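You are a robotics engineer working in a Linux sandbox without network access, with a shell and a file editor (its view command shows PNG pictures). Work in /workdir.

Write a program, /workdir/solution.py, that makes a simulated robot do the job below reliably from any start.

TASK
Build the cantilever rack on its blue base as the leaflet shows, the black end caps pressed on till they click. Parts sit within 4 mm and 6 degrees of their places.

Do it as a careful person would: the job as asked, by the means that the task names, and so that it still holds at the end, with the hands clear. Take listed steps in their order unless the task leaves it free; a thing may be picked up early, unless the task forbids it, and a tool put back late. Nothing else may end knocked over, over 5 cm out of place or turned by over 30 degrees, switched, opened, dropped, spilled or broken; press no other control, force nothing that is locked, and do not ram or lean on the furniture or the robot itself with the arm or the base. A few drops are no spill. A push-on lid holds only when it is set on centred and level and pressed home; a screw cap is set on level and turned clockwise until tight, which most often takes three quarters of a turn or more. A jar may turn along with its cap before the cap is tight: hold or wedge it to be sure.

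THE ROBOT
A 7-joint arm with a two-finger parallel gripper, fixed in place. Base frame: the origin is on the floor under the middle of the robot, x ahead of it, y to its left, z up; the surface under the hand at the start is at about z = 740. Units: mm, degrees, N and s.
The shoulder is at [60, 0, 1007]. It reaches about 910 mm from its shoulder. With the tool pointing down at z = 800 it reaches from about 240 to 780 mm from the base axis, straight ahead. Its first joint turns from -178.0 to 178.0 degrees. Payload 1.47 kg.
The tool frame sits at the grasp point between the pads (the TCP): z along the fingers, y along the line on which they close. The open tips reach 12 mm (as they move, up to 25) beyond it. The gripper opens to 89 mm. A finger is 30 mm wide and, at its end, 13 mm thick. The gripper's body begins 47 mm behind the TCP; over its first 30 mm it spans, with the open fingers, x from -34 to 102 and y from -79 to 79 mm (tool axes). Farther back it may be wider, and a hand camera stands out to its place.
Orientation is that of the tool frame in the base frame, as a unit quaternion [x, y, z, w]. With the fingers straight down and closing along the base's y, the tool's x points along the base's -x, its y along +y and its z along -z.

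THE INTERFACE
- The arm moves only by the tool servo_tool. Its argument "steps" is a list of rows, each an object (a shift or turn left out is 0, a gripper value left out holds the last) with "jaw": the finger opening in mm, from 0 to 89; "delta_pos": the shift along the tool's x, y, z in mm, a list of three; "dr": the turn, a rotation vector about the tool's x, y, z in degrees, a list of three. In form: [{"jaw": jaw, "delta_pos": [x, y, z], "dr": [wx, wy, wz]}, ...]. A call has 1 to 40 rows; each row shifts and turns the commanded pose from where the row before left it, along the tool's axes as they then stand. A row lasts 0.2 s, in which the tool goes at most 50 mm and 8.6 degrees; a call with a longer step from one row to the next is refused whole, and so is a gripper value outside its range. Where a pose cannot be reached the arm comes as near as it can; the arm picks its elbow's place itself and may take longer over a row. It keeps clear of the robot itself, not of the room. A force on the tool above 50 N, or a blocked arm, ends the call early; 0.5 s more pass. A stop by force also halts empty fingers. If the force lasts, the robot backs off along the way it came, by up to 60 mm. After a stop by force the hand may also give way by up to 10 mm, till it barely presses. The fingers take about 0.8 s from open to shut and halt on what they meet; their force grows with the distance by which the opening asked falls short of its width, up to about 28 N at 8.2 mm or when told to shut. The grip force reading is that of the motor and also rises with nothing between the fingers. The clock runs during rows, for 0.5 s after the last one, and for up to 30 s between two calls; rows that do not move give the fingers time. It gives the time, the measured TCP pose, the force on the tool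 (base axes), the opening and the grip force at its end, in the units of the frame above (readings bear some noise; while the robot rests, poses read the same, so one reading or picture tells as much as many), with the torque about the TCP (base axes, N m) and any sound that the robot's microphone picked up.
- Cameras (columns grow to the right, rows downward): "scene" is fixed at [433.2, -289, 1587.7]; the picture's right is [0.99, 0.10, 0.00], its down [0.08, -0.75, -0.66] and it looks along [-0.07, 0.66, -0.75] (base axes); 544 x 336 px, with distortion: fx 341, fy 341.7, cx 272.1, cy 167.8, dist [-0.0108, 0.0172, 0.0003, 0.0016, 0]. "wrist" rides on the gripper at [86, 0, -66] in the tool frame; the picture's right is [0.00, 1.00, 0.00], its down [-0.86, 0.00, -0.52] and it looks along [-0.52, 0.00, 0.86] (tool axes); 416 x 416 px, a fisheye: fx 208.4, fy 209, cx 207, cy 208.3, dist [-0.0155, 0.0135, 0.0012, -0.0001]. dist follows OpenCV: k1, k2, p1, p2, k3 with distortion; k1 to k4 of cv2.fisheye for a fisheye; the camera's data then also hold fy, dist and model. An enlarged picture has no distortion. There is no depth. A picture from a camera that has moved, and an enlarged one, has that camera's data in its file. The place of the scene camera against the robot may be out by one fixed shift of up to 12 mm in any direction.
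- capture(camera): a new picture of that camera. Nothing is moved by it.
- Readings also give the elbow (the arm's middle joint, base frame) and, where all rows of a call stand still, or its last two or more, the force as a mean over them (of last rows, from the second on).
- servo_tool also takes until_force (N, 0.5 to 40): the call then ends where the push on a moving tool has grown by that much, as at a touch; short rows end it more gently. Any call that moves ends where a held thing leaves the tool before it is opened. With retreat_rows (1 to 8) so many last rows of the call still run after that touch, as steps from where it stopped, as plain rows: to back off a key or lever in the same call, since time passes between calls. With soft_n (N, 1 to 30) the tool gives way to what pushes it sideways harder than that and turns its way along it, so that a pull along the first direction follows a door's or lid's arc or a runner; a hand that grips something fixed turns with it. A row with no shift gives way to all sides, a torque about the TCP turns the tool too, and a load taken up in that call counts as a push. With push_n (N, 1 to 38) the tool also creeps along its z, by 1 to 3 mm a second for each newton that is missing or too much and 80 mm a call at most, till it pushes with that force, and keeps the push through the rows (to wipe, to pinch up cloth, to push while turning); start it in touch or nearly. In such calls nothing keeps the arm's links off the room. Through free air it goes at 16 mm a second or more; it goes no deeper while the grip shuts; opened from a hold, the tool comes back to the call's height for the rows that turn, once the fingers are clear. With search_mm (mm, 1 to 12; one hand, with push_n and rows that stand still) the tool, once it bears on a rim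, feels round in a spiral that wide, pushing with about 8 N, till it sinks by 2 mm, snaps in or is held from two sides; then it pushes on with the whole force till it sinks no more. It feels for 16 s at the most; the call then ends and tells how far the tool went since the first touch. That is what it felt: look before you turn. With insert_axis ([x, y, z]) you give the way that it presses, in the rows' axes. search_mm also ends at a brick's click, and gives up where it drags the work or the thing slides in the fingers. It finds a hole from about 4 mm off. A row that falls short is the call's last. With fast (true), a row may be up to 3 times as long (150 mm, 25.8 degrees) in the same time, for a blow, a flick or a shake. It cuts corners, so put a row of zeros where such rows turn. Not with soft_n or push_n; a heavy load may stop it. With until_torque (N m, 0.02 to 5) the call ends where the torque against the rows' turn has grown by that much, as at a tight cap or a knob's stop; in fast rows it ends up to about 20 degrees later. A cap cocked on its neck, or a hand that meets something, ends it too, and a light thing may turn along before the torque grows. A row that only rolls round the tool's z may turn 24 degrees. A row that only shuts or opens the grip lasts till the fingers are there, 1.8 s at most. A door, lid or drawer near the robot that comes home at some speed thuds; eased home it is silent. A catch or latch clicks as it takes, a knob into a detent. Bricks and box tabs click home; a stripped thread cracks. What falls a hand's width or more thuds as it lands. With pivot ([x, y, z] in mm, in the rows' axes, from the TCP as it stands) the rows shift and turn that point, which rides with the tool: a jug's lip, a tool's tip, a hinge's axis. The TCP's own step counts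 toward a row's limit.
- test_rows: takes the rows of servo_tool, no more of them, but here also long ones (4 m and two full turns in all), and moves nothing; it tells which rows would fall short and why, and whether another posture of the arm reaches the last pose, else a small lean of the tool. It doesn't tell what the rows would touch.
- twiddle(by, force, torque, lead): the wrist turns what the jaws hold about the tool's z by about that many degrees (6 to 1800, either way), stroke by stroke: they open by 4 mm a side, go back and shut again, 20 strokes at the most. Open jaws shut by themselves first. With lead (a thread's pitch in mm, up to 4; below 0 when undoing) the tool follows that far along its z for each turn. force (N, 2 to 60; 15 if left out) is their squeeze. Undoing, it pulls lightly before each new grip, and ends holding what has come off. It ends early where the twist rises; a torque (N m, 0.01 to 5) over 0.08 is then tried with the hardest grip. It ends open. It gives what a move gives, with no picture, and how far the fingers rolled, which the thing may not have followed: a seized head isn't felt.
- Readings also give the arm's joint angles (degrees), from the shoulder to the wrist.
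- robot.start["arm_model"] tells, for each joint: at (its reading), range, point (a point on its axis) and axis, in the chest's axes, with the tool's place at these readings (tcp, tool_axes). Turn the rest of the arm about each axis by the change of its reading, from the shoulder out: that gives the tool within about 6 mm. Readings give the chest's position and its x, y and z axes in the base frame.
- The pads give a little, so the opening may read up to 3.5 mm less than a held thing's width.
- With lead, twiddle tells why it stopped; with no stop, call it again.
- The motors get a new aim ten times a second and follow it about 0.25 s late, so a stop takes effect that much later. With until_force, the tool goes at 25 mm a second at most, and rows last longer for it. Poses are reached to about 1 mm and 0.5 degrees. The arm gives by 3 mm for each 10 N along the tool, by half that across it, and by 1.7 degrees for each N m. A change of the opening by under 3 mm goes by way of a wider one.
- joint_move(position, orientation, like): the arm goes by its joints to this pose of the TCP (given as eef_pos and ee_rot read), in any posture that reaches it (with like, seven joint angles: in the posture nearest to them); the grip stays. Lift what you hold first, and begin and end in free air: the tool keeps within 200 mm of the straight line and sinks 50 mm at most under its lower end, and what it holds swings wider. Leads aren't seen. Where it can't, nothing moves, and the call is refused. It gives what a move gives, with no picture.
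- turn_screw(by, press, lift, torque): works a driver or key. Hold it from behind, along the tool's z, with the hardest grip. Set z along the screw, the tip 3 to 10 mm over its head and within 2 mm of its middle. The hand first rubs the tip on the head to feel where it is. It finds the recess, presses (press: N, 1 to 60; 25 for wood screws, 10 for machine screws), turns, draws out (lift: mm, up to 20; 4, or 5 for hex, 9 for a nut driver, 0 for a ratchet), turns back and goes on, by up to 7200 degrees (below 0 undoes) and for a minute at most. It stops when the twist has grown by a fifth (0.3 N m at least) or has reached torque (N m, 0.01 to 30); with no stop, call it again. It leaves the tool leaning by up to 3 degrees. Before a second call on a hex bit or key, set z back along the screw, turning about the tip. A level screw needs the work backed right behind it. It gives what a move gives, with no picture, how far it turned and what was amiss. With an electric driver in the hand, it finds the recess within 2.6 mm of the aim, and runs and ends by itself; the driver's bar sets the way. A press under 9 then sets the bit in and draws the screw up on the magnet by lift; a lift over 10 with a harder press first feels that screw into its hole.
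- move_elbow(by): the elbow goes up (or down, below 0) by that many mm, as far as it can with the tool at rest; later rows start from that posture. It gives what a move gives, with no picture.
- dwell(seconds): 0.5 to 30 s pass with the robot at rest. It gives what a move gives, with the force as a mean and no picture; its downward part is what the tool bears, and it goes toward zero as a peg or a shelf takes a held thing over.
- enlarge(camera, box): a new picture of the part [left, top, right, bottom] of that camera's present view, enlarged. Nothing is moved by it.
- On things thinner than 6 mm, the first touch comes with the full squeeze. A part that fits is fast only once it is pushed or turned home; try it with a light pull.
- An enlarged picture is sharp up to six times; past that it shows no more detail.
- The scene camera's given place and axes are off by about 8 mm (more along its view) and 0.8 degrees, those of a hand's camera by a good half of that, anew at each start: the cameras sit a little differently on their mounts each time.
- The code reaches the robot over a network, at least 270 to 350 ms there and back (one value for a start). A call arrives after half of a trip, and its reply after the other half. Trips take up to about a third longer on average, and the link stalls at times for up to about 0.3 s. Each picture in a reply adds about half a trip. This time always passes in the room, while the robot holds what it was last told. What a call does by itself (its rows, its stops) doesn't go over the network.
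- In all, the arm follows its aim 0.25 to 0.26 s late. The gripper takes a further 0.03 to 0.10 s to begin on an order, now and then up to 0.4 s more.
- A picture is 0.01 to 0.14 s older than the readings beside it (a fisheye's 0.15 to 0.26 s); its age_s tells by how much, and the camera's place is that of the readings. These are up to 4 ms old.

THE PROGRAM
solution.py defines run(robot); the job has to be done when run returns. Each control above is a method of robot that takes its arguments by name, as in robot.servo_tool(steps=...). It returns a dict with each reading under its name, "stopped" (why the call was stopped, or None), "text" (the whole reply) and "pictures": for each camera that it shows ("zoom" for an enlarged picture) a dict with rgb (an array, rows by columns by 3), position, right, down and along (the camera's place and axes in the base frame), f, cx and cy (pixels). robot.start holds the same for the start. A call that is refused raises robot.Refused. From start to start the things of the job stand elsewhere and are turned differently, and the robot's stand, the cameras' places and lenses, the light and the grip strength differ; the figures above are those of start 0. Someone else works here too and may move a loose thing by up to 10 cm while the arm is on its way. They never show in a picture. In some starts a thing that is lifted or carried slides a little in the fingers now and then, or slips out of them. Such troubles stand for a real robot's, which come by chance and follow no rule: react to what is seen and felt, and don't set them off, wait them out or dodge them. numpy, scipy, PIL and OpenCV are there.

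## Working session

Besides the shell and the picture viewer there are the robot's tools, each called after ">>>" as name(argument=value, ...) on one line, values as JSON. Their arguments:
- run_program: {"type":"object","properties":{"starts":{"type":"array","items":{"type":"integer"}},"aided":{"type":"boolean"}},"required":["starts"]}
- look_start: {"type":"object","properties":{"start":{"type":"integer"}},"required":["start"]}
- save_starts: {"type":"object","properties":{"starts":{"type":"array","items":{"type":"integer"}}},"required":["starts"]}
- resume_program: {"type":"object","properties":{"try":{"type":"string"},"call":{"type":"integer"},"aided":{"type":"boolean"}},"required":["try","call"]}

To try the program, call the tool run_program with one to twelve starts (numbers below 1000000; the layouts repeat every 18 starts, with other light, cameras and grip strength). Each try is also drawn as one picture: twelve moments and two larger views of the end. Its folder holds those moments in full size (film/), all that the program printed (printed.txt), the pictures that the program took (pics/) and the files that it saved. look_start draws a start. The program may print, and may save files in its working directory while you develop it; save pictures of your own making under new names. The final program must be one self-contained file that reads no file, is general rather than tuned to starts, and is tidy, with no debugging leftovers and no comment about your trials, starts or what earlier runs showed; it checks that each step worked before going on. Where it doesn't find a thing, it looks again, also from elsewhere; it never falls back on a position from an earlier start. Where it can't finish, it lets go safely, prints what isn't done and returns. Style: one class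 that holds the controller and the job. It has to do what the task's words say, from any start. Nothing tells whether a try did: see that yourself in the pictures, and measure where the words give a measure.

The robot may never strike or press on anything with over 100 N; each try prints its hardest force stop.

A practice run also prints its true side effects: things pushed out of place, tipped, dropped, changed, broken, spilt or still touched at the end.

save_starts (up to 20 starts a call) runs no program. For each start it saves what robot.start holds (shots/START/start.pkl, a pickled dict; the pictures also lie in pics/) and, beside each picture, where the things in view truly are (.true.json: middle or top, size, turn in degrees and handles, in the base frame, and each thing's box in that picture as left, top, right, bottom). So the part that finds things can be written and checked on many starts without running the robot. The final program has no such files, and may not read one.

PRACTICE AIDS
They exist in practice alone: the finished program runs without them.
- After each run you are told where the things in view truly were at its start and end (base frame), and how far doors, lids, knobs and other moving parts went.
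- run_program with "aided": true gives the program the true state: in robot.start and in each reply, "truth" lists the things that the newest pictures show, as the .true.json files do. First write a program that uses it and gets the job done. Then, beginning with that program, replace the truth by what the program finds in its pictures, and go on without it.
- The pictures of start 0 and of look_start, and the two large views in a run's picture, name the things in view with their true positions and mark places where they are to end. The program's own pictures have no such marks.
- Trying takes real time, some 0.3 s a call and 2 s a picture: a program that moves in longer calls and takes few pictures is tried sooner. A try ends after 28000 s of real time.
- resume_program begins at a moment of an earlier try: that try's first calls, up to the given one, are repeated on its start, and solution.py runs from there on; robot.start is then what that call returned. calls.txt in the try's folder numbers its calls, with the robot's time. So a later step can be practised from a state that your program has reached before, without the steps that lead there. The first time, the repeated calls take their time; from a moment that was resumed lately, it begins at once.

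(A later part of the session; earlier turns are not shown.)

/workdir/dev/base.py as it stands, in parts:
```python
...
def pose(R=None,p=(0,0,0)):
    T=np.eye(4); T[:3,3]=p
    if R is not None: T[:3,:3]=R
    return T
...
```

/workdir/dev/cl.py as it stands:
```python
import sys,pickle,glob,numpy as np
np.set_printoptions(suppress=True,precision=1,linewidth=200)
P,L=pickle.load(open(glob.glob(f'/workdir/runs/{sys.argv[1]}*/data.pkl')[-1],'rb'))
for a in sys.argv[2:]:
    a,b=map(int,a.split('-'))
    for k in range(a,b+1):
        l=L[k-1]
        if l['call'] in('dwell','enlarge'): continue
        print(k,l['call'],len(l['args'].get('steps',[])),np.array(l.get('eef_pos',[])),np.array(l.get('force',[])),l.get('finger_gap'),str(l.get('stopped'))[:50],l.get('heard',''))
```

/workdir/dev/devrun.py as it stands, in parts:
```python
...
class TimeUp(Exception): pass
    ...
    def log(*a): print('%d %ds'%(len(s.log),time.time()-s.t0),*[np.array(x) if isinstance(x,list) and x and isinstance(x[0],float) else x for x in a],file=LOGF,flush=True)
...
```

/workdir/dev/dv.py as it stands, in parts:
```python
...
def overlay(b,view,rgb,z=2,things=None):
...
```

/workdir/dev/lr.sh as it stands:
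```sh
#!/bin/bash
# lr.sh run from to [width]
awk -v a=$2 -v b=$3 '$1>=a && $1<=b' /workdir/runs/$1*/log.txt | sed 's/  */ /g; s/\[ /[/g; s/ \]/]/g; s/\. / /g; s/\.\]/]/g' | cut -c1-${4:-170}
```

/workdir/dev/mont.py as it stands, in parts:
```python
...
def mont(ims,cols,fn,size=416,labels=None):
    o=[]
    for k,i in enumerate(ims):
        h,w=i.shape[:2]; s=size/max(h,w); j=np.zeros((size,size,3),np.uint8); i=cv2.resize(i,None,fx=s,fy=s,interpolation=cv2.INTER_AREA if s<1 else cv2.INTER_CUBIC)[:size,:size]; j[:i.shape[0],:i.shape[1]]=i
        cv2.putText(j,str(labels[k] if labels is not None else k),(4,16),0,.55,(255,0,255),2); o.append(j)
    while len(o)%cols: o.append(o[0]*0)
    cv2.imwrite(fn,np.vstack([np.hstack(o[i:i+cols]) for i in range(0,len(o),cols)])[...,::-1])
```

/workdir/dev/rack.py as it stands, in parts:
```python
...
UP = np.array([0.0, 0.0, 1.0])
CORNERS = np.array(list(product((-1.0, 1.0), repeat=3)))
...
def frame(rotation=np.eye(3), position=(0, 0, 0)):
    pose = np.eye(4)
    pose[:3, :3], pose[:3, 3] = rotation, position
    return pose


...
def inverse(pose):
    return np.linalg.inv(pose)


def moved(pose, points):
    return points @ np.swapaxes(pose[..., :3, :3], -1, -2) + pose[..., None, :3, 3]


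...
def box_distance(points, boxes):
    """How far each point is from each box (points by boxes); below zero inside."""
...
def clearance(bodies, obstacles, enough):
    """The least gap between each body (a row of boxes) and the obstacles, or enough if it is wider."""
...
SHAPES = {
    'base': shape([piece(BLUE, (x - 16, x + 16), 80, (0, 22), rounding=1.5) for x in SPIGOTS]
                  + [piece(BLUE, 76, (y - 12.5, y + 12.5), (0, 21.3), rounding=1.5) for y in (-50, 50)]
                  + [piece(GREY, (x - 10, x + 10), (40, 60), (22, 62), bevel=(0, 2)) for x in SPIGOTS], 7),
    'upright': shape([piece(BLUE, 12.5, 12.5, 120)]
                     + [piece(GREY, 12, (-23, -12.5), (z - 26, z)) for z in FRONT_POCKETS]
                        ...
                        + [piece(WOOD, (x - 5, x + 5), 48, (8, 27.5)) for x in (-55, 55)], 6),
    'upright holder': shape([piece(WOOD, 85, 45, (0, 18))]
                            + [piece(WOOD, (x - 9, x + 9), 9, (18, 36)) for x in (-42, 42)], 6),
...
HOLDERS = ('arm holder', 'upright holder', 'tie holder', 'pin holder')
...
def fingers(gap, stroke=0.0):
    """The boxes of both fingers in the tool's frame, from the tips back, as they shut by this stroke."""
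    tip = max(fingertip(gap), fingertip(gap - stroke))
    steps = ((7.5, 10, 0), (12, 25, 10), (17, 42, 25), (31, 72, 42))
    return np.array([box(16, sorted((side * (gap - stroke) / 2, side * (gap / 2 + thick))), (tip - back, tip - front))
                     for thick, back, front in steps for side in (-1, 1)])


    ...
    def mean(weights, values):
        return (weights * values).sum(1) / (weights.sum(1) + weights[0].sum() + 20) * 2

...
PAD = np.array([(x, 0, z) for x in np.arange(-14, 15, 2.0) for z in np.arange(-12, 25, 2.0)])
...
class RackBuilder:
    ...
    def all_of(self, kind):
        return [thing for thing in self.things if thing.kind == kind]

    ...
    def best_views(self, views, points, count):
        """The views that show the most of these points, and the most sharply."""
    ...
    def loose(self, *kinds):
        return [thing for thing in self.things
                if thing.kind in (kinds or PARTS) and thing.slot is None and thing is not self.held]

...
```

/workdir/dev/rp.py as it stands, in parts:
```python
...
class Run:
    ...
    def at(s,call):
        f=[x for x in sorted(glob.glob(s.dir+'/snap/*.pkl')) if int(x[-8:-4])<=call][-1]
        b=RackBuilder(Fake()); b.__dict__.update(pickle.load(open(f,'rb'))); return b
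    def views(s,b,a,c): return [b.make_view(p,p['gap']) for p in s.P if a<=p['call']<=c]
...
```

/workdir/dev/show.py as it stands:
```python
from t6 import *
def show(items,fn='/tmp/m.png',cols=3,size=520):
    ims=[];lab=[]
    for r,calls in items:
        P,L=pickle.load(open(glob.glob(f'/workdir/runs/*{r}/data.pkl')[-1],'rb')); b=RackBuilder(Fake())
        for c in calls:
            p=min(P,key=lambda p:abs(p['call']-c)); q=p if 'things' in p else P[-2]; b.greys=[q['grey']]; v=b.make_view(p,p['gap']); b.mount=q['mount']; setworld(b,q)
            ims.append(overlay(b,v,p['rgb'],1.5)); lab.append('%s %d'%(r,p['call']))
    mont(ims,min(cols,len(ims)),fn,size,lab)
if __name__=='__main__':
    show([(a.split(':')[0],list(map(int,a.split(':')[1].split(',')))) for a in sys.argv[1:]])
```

```bash
cd /workdir/dev; export OMP_NUM_THREADS=1 OPENBLAS_NUM_THREADS=1; python3 cl.py 026_start182 296-300; python3 cl.py 026_start182 306-310;  python3 cl.py 026_start182 316-320; python3 cl.py 026_start182 396-399; python3 show.py 026_start182:296,306,396; cat > t43.py <<'E'
from rp import *
r=Run('026_start182')
for c in (297,307,317,327):
    l=r.L[c-1]; T=frame(Rotation.from_quat(l['ee_rot']).as_matrix(),l['eef_pos']); b=r.at(c-3); t=min(b.loose('tie'),key=lambda t:np.linalg.norm(t.pose[:3,3]-T[:3,3]))
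    print(c,l['call'],l['stopped'],l['force'],l['finger_gap'],'tool in tie',(inverse(t.pose)@T)[:3].round(2).tolist(),'low',moved(T@fingers(l['finger_gap']),CORNERS)[...,2].min().round(1), clearance((T@fingers(l['finger_gap']))[None],t.pose@SHAPES['tie'].boxes,10))
E
python3 t43.py
```

```text
297 servo_tool 4 [663.8 361.5 785. ] [ 0.3 -0.3  1.1] 38.2 stopped in row 3: the force on the tool changed by 
298 servo_tool 1 [663.6 361.9 785.1] [-0.1 -0.5 -0.3] 38.2 None 
299 servo_tool 6 [651.2 370.4 858. ] [ 0.1  0.5 -0.2] 38.2 None 
300 servo_tool 1 [651.3 370.2 857.8] [-1.   0.3  0.2] 23.6 None 
307 servo_tool 4 [639.6 377.8 783.3] [-0.2 -0.4  0. ] 23.6 stopped in row 3: the force on the tool changed by 
308 servo_tool 1 [639.7 377.7 783.3] [0.4 0.  0.3] 38.3 None 
309 servo_tool 5 [639.1 375.1 858.7] [0.4 0.8 0. ] 38.3 None 
310 servo_tool 1 [639.1 375.1 858.7] [ 1.  -0.7  0.3] 30.5 None 
317 servo_tool 3 [655.6 367.4 783. ] [-0.3 -0.7 -0.2] 30.5 stopped in row 2: the force on the tool changed by 
318 servo_tool 1 [655.5 367.2 783. ] [-0.1 -0.2  0.2] 38.4 None 
319 servo_tool 6 [654.9 365.9 858.4] [-0.4 -0.1  0.2] 38.4 None 
320 servo_tool 1 [654.9 365.9 858.3] [ 0.1 -0.8 -0.2] 23.8 None 
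397 servo_tool 4 [598.4 409.5 771.4] [-0.3 -0.5  0.4] 23.5 None 
398 servo_tool 2 [598.6 410.  771.3] [ 0.   0.5 -0.4] 23.5 None 
399 servo_tool 1 [598.7 410.3 771. ] [ 0.  -0.6 -0.2] 15.3 None 
297 servo_tool stopped in row 3: the force on the tool changed by as much as was asked; the commanded pose now lies on the row's line, as far along as the tool got [0.3, -0.3, 1.1] 38.2 tool in tie [[-0.97, 0.02, 0.26, 10.18], [-0.26, -0.02, -0.97, 38.11], [-0.01, -1.0, 0.02, 10.58]] low 757.1 [9.67]
307 servo_tool stopped in row 3: the force on the tool changed by as much as was asked; the commanded pose now lies on the row's line, as far along as the tool got [-0.2, -0.4, 0.0] 23.6 tool in tie [[-1.0, 0.0, 0.0, -18.48], [-0.0, 0.02, -1.0, 36.13], [-0.0, -1.0, -0.02, 12.55]] low 757.8 [3.29]
317 servo_tool stopped in row 2: the force on the tool changed by as much as was asked; the commanded pose now lies on the row's line, as far along as the tool got [-0.3, -0.7, -0.2] 30.5 tool in tie [[1.0, 0.0, 0.0, 0.5], [0.0, 0.01, -1.0, 35.93], [-0.0, 1.0, 0.01, 12.47]] low 757.9 [7.55]
327 servo_tool stopped in row 3: the force on the tool changed by as much as was asked; the commanded pose now lies on the row's line, as far along as the tool got [0.5, -0.2, 0.7] 23.8 tool in tie [[1.0, -0.01, 0.0, -34.87], [0.0, 0.01, -1.0, 35.79], [0.01, 1.0, 0.01, 11.92]] low 757.7 [3.39]
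```

View /tmp/m.png

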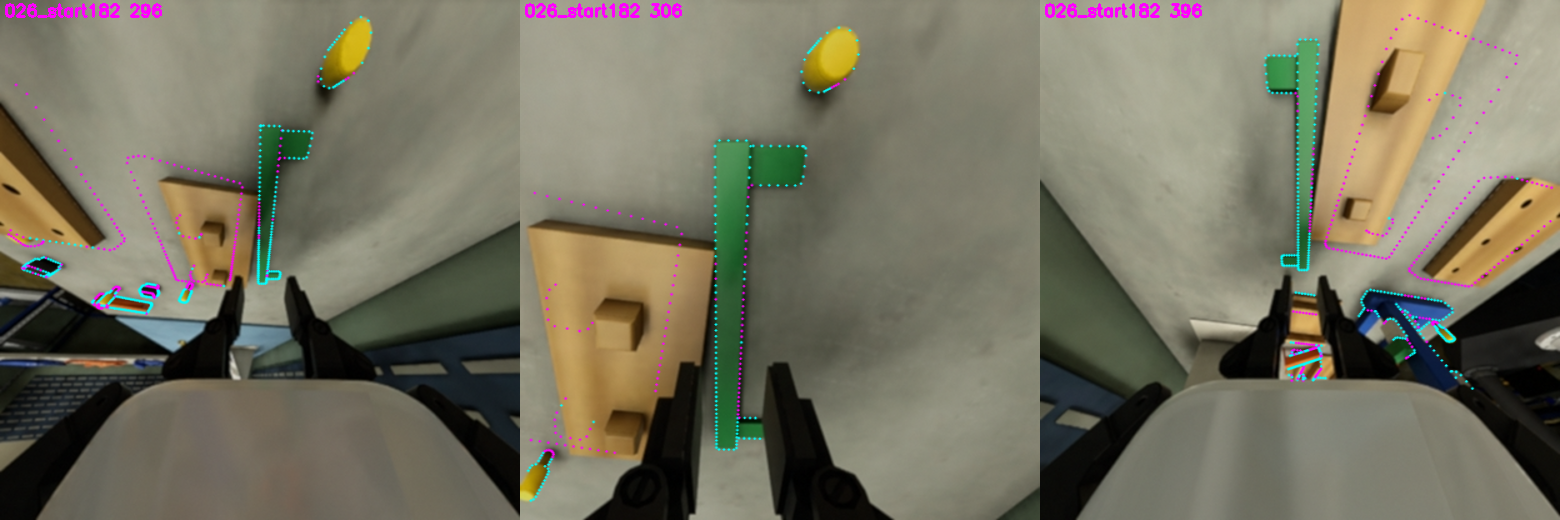

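```bash
cd /workdir/dev; export OMP_NUM_THREADS=1 OPENBLAS_NUM_THREADS=1; cat > t44.py <<'E'
from rp import *
from t6 import overlay, mont
r=Run('026_start182'); b=r.at(116)
H=[t for t in b.things if t.kind in HOLDERS]
for t in H: print(t.kind,t.pose[:3,3].round(),np.degrees(np.arctan2(t.pose[1,0],t.pose[0,0])).round())
for c in (200,280,400,900): print([ (t.pose[:2,3].round().tolist()) for t in r.at(c).things if t.kind in HOLDERS])
print([(x['name'],x['centre']) for l in r.L[:100:30] for x in l.get('truth') or [] if 'hold' in x['name'] or 'stand' in x['name']])
V=r.views(b,0,116); P=[p for p in r.P if p['call']<=116]
t=b.all_of('upright holder')[0]
S=b.best_views(V,moved(t.pose,SHAPES[t.kind].inside[:12]),6)
mont([overlay(b,v,P[V.index(v)]['rgb'],1.5) for v in S],3,'/tmp/m.png',520,[str(P[V.index(v)]['call']) for v in S])
E
python3 t44.py
```

```text
arm holder [191. 580. 740.] -45.0
upright holder [619. 286. 740.] -45.0
tie holder [449. 492. 740.] 135.0
pin holder [484. 208. 740.] -45.0
[[192.0, 580.0], [619.0, 286.0], [449.0, 492.0], [484.0, 208.0]]
[[192.0, 580.0], [619.0, 286.0], [450.0, 491.0], [484.0, 208.0]]
[[192.0, 580.0], [619.0, 286.0], [450.0, 491.0], [484.0, 208.0]]
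[[191.0, 580.0], [619.0, 286.0], [450.0, 491.0], [484.0, 208.0]]
[]
```

View /tmp/m.png

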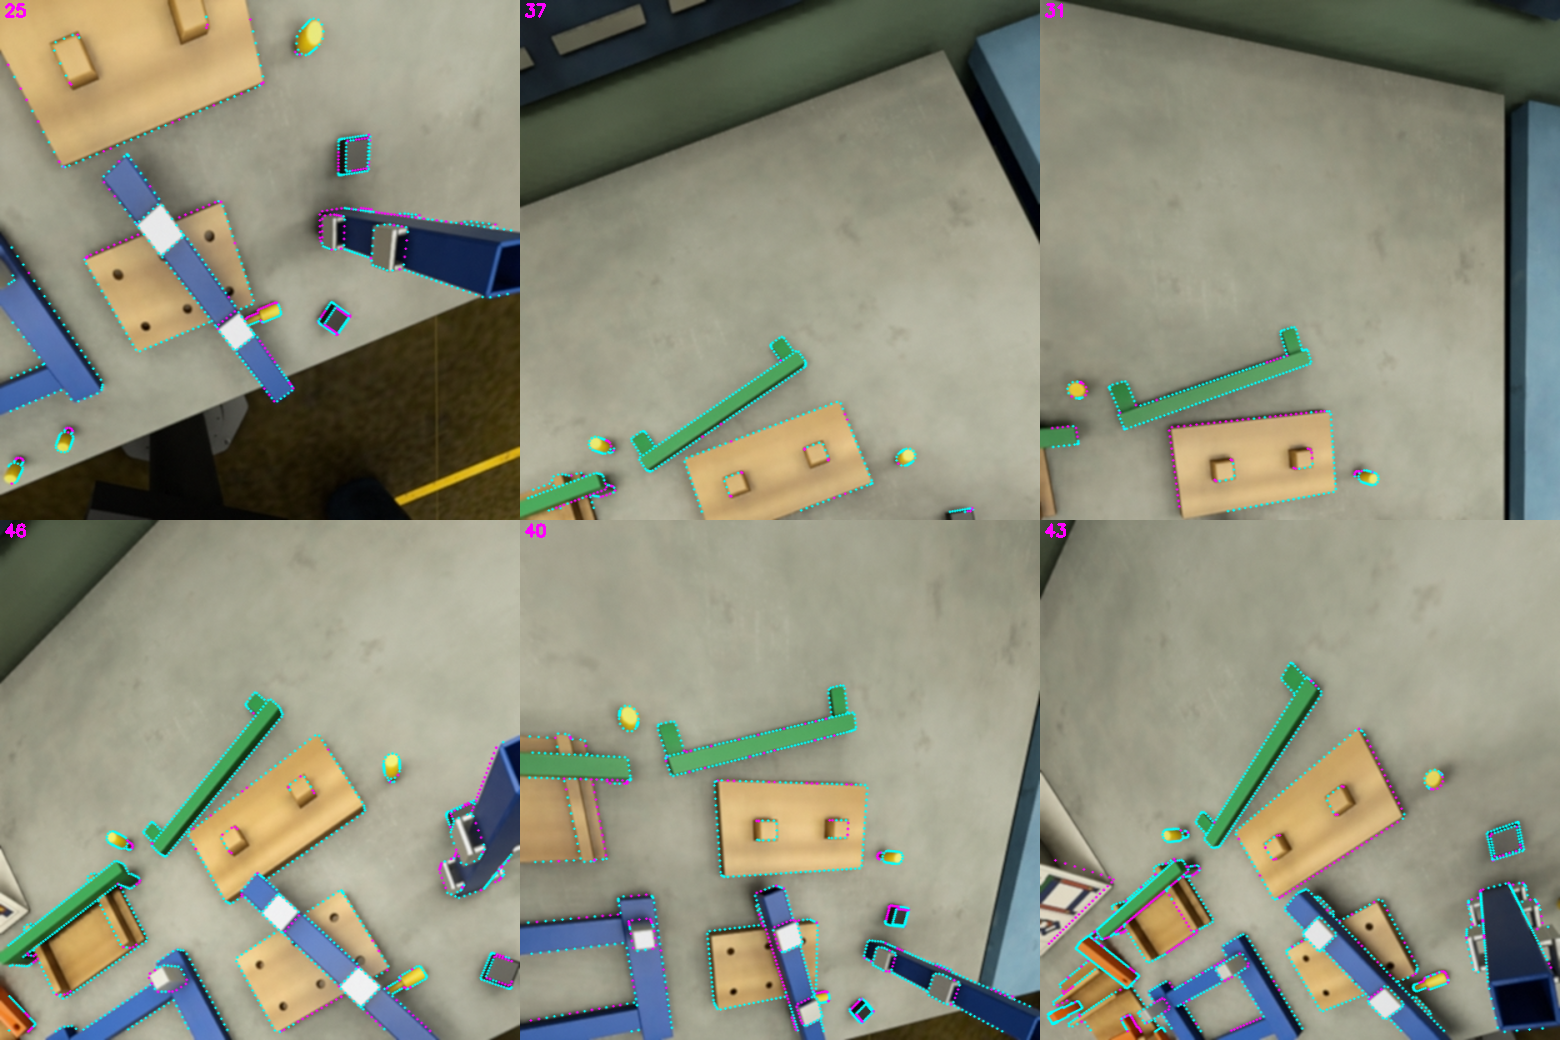

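```bash
cd /workdir/dev; export OMP_NUM_THREADS=1 OPENBLAS_NUM_THREADS=1; ./lr.sh 026_start182 115 215 150 | grep -v trim; python3 - <<'E'
from rp import *
r=Run('026_start182'); print([p['call'] for p in r.P if 115<p['call']<215])
E
```

```text
115 184s mount [-4.1 1 6.9 -0.1 -0.1 -0.3] T[0.4 0 0.1] tilt 0/0
115 253s stock [] [('cap', array([519., 35., 750]), 'T[0.2 0.3 -0.4] tilt 0/0'), ('cap', array([647., 100., 750]), 'T?')]
115 258s errand arm [191.2 575.5 762.5]
115 263s plan arm 9.3 [191 576 763] [-20 46 -16] [1 0 0] [71 37 -0 96 5 50 23] 
122 279s confirm arm [0.3 -0.7 0.5 0.7 -2.2 -0.7] 0.3 [1 1] T[-2.7 -1.4 3.3] tilt 83/90
131 287s search [191.2 575.5 762.5] []
131 289s errand arm [197.2 504 759.1]
131 292s plan arm 14.7 [197 504 759] [-16 52 -0] [1 -0 0] [70 22 0 123 -0 34 115] 
138 300s confirm arm [-3.7 0.8 0.3 -0.6 -0.1 -5.3] 0.49 [1 1] T[0.5 -0.9 3.8] tilt 91/90
142 304s took [0.4 -0.1 0.7 0 -0.1 0.3] 45.9 27.4
146 310s grip arm SLID [-1.1 -0.2 -0.5 5.3] 0.75 0.91 0.76 T[-0.1 -0.7 0.8] tilt 90/90 G[-52 1 21]
149 315s grip arm [-0.2 0.2 -0.1 -0] 0.97 0.99 0.84 T[0.6 -0.1 0.1] tilt 90/90 G[-53 -0 21]
151 320s down [0.3 0 -2 0 0.3 -0] [0 0.3 0.5]
153 326s errand arm [192.7 577.7 758.9]
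153 330s plan arm 9.4 [193 578 759] [-20 46 -16] [1 0 0] [72 35 -0 101 0 44 29] 
160 338s confirm arm [0.2 0.8 -0.2 0.1 0.4 -0] 0.42 [1 1] T[0.4 0.3 -0.3] tilt 91/90
163 341s took [-0.3 -0.1 -0.5 -0.1 -0 0] 6.1 27.2
167 347s grip arm [-1.1 0.6 1.3 -0] 0.53 0.57 0.72 T[0.7 -0.4 0.2] tilt 91/90 G[-17 -46 19]
172 354s grip arm [-1.1 0.2 1.9 -1.3] 0.59 0.65 0.87 T[-0.6 -0.2 0.1] tilt 90/90 G[-16 -46 20]
174 358s down [0.7 0.1 -1.3 0.2 0.2 0.1] [-0.3 -0.5 -0.1]
176 360s plan upright 4.6 [595 84 860] [-0 -7 -9] [0 0.9 -0.5] [-10 55 -0 65 41 105 41] 
184 367s confirm upright [0.9 0 -0.5 0 -0.1 -2.3] 0.71 [0.8 0.9] T[0.9 0.7 -0.1] tilt 0/0
188 371s took [-0.4 0.8 -0 -0.1 0.2 0.2] 24.7 28.0
192 376s grip upright [0.4 -0.2 0.6 0.1] 0.54 0.57 0.60 T[-0.6 -0.9 0.2] tilt 0/0 G[-10 1 2]
192 376s plan upright 1.9 [304 474 882] [-0 -7 -8] [0 0.9 -0.5] [67 7 -0 138 -138 30 -26] 
197 386s grip upright SLID [5.2 0.1 4.5 -1] 0.35 0.60 0.72 T[1.2 -0.1 -1.1] tilt 1/1 G[-7 0 7]
197 386s plan upright 1.8 [304 474 882] [-0 -8 -2] [0 0.9 -0.5] [67 6 -0 138 -137 28 -28] 
200 390s grip upright [-0.2 -0.1 0 0.3] 0.66 0.68 0.69 T[1.1 0 -1.4] tilt 0/1 G[-7 0 7]
200 390s bearer base [-0 0 0 -0 0 -0] 0.0 T[0.4 0 0.1] tilt 0/0
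212 409s inspect [-0.2 0.3 0.2 0.1 -0 0] 0.47 True T[0.4 0.3 0.3] tilt 0/0
212 409s plan upright 2.8 [304 474 882] [0 -8 -2] [-0 0.9 -0.5] [67 6 -0 138 -137 28 -28] 
[119, 122, 125, 128, 131, 135, 138, 146, 149, 157, 160, 167, 172, 180, 184, 192, 197, 200, 205, 208, 212]
```

```bash
cd /workdir/dev; export OMP_NUM_THREADS=1 OPENBLAS_NUM_THREADS=1; ./lr.sh 026_start182 213 287 150 | grep -v trim; python3 - <<'E'
from rp import *
r=Run('026_start182'); print([p['call'] for p in r.P if 212<p['call']<297])
E
python3 show.py 026_start182:180,192,212,230,236,244
```

```text
216 417s grip upright [2.9 0.2 1.3 -0.7] 0.34 0.67 0.49 T[-2 -0.3 -1.9] tilt 0/1 G[-4 0 8]
216 417s bearer base [-0 0 0 -0 0 -0] 0.0 T[0.4 0 0.1] tilt 0/0
220 424s in [-0.7 -0.4 2.8 0.6 -0.2 0.1] [1.2 -0.5 -2.7] stopped in row 13: 
224 427s seated upright [0.2 0.4 -0.3 -0.2 -0 0] 0.71 [0.9] T[0.6 0.3 -0.2] tilt 0/0
224 427s plan upright 13.8 [487 172 784] [0 12 90] [-0 -0.3 -1] [44 42 -60 152 113 107 -164] 
234 436s confirm upright [0 0.4 -0.5 0.1 -0 -1.6] 0.87 [0.9 0.9] T[0.5 0.5 -0.2] tilt 90/90
237 439s took [0.3 -0.2 0.6 -0.1 -0.2 0] 25.0 27.9
241 445s grip upright SLID [3.9 0.1 4.7 -28] 0.30 0.47 0.69 T[0.3 0.5 0.8] tilt 62/61 G[-24 0 91]
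241 445s plan upright 0.0 [431 347 882] [-0 2 95] [-0 0.2 -1] [43 -2 0 121 1 47 -3] 
246 458s shares far [1.7 -0 3.6 -22.9] 0.62 0.39 cov 0.90>0.99
246 458s grip upright [1.7 0.1 3.5 -23] 0.11 0.48 0.13 T[27.7 0.6 12.3] tilt 0/23 G[-51 -0 80]
249 470s shares far [-0 -0.1 4.4 -18] 0.50 0.60 cov 0.93>0.99
249 470s grip upright SLID [-0 -0.1 4.4 -18] 0.07 0.38 0.60 T[-1.2 -1 0.6] tilt 18/18 G[-46 1 85]
249 470s plan upright 0.3 [431 347 882] [0 -4 97] [-0 0.5 -0.9] [43 -11 0 140 3 20 -5] 
252 477s grip upright [0.6 -0 -0.3 0.2] 0.60 0.65 0.54 T[-1 -0.3 0.8] tilt 0/0 G[-46 0 84]
252 477s bearer base [0 -0.1 0 -0 0 -0.1] 0.79 T[0.3 -0.1 0.1] tilt 0/0
257 485s in [0.2 -0.3 -0.7 -0.2 0.3 0.2] [-0.6 1.5 -2.3] stopped in row 14: 
261 487s seated upright [-0 0.4 -0.1 -0.1 -0 0] 0.74 [0.9] T[0.6 0.7 0] tilt 0/0
261 488s plan tie 6.7 [466 509 762] [36 0 34] [0 0 -1] [48 47 -0 77 0 58 93] 
269 494s confirm tie [0.3 0.6 -0.7 1.8 0.4 -0.1] 0.86 [1 0.9] T[0.8 -0.2 -0.9] tilt 1/0
274 498s took [-0.3 0.1 0.3 0.1 -0 -0.2] 14.7 28.0
278 504s grip tie [-0.1 -0.2 -2.3 0.8] 0.73 0.79 0.90 T[0.2 -0.2 1.1] tilt 1/0 G[-37 0 33]
278 504s plan tie 4.0 [382 425 817] [37 0 34] [0 0 -1] [49 19 0 112 -0 48 94] 
281 507s grip tie [-0.3 -0 -1.9 0.8] 0.67 0.75 0.87 T[0.2 -0.9 1] tilt 0/1 G[-37 1 33]
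281 507s bearer upright [-0 0 0 0 0 -0] 0.0 T[0.4 0.1 0.1] tilt 0/0
281 507s bearer upright [0.6 0.1 0 -0 0.1 -0] 0.72 T[0.9 0.1 0.1] tilt 0/0
284 513s in [0.4 -0.3 -1.2 -0.3 0.3 -0.1] [-0.6 -0.6 0.4] stopped in row 11: 
[216, 224, 230, 234, 241, 246, 249, 252, 261, 266, 269, 278, 281, 288, 293, 296]
```

View /tmp/m.png

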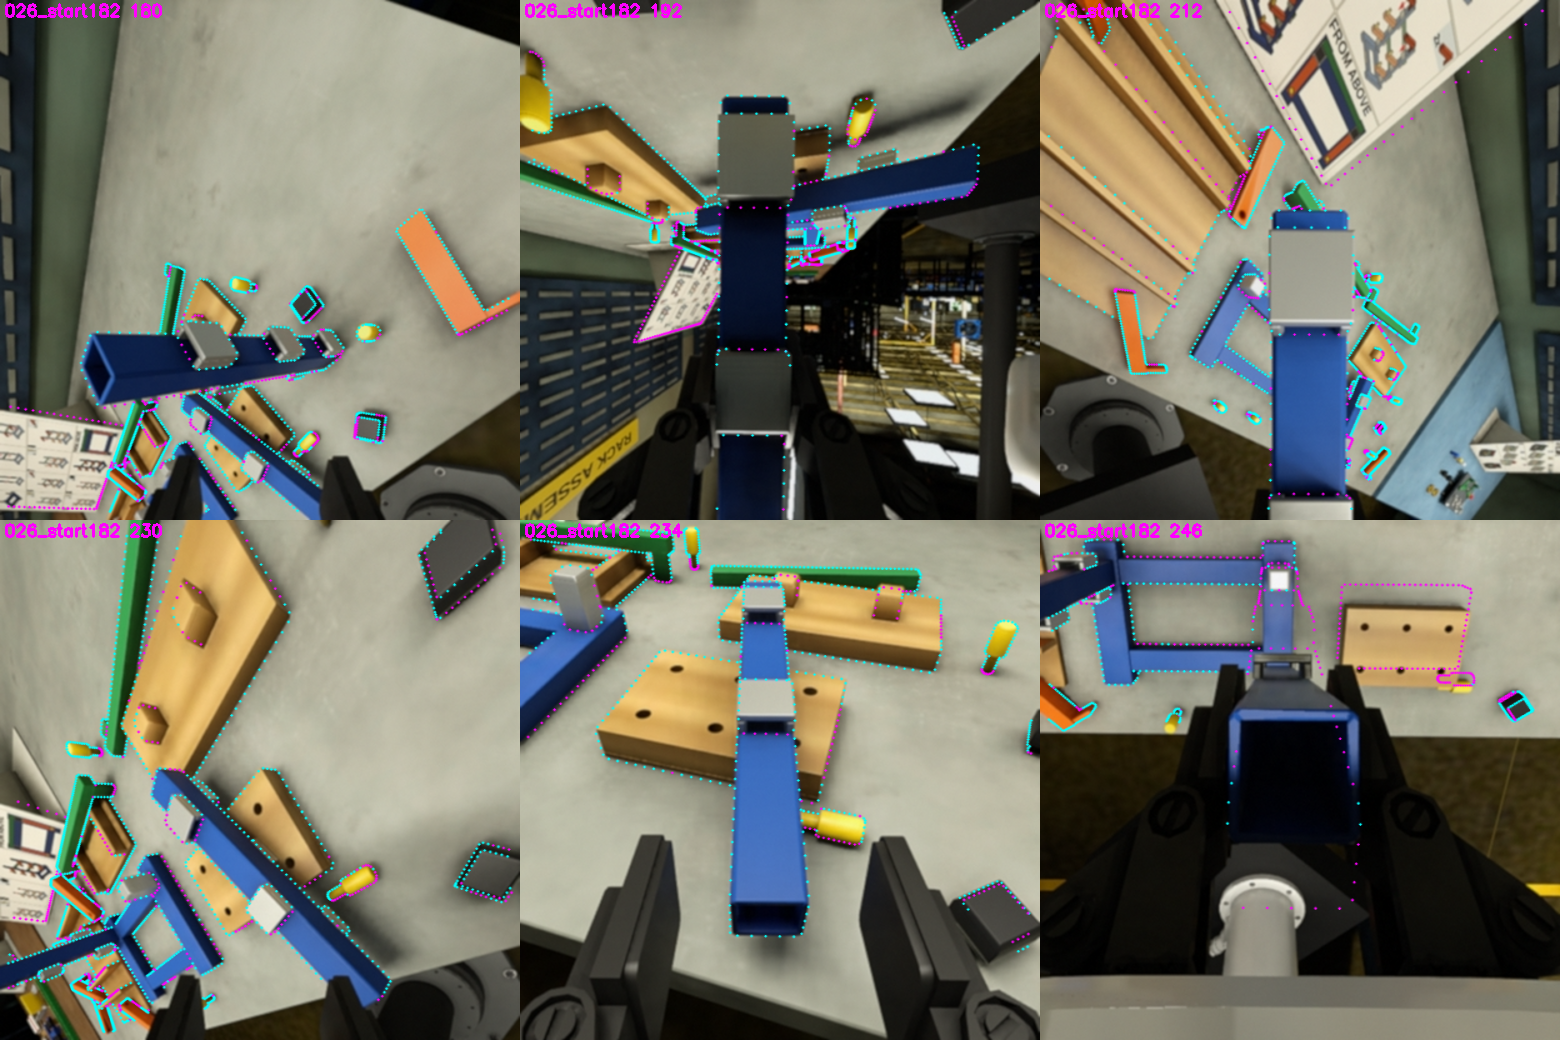

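```bash
cd /workdir/dev; export OMP_NUM_THREADS=1 OPENBLAS_NUM_THREADS=1; cat > t45.py <<'E'
from rp import *
from multiprocessing import Pool
def one(d):
    n=os.path.basename(d); r=Run(n); out=[]
    lines=open(d+'/log.txt').read().split('\n'); lines=[l for l in lines if ' took ' in l or ' grip ' in l or 'slipped' in l or ' in ' in l or ' down ' in l]
    for k,l in enumerate(lines):
        if ' took ' in l and k+1<len(lines) and ' grip ' in lines[k+1] and lines[k+1].split()[3] in('upright','tie','arm'):
            kind=lines[k+1].split()[3]; c=int(l.split()[0]); c2=int(lines[k+1].split()[0])
            L=r.L[c-1]; T=frame(Rotation.from_quat(L['ee_rot']).as_matrix(),L['eef_pos'])
            b=r.at(c); ts=[t for t in b.things if t.kind==kind and not t.slot]
            if not ts: continue
            t=min(ts,key=lambda t:box_distance(moved(T,np.array([[0,0,15.]])),t.pose@SHAPES[kind].boxes).min())
            G=inverse(t.pose)@T; pads=moved(G,PAD); touch=box_distance(pads,SHAPES[kind].boxes).min(1)<0
            if touch.sum()<3: continue
            mid=pads[touch].mean(0); spread=np.linalg.norm(pads[touch]-mid,axis=1).mean()
            lever=t.pose[:3,:3]@(SHAPES[kind].centre-mid); tq=abs(np.cross(lever,UP)@T[:3,1])
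            sags=[]
            for m in lines[k+1:]:
                if ' grip ' not in m: break
                if 'SLID' in m: sags.append(round(float(m.split('[')[1].split(']')[0].split()[3])))
            out.append((kind,round(tq/spread,1),round(tq),round(spread,1),sags,n[-3:],c,round(L['gripper_force'])))
    return out
with Pool(2) as p: R=sum(p.map(one,sorted(glob.glob('/workdir/runs/02[1-9]_*'))),[])
for kind in ('upright','tie','arm'):
    A=sorted([x for x in R if x[0]==kind],key=lambda x:-x[1]); print(kind,len(A))
    for x in A[:26 if kind=='upright' else 16]: print('  ',*x[1:])
E
python3 t45.py
```

```text
upright 81
   15.3 109 7.1 [22] 161 415 28
   12.1 103 8.5 [-6] 155 211 28
   7.8 85 11.0 [-28, -18] 182 237 28
   5.4 56 10.3 [] 168 466 28
   5.3 56 10.6 [] 186 407 28
   3.0 34 11.3 [] 150 212 28
   3.0 35 11.5 [] 146 234 28
   2.8 28 10.0 [] 161 882 28
   2.7 23 8.7 [] 155 177 28
   2.3 21 9.3 [] 161 713 28
   2.0 12 6.1 [] 188 266 28
   1.6 9 5.6 [] 157 205 28
   1.5 17 11.1 [] 153 196 28
   1.4 8 6.1 [] 159 140 22
   1.4 13 9.3 [] 179 166 27
   1.1 7 6.1 [] 155 564 28
   1.0 10 9.7 [] 152 314 28
   1.0 10 10.1 [] 179 119 27
   1.0 12 12.0 [] 204 152 29
   0.9 10 10.9 [] 158 179 26
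   0.9 10 10.9 [] 158 208 26
   0.9 10 11.0 [] 148 122 25
   0.9 11 11.9 [] 160 348 25
   0.8 7 9.0 [] 149 129 26
   0.8 9 11.2 [] 150 190 28
   0.8 7 9.0 [] 167 255 24
tie 246
   14.2 73 5.1 [] 158 129 25
   12.6 89 7.0 [] 194 125 28
   12.1 88 7.3 [] 160 452 25
   11.6 89 7.6 [] 157 236 28
   11.2 87 7.8 [] 172 249 28
   11.2 52 4.6 [] 204 393 28
   10.0 52 5.1 [] 168 525 28
   10.0 52 5.2 [] 204 451 28
   9.9 52 5.2 [] 150 284 28
   9.7 52 5.4 [] 186 586 28
   9.3 72 7.8 [] 159 407 22
   9.0 72 8.0 [] 182 399 28
   8.9 52 5.9 [] 159 487 22
   6.5 54 8.2 [] 159 378 22
   6.4 54 8.5 [] 148 227 25
   6.3 54 8.5 [] 166 225 23
arm 260
   9.9 44 4.4 [] 146 125 28
   9.8 43 4.4 [] 160 832 25
   9.6 43 4.5 [5] 182 142 27
   7.4 27 3.6 [] 192 190 28
   7.3 43 5.9 [] 182 509 28
   7.0 43 6.2 [] 183 835 28
   6.8 26 3.9 [] 156 178 24
   6.6 26 4.0 [-3] 174 127 27
   5.5 37 6.8 [] 153 687 28
   5.5 38 6.9 [] 172 598 28
   4.8 37 7.7 [] 147 564 28
   4.8 26 5.5 [] 160 163 25
   4.6 35 7.6 [] 146 536 28
   4.5 36 8.1 [] 157 829 28
   4.5 35 7.9 [] 192 674 28
   4.4 37 8.5 [] 153 438 28
```

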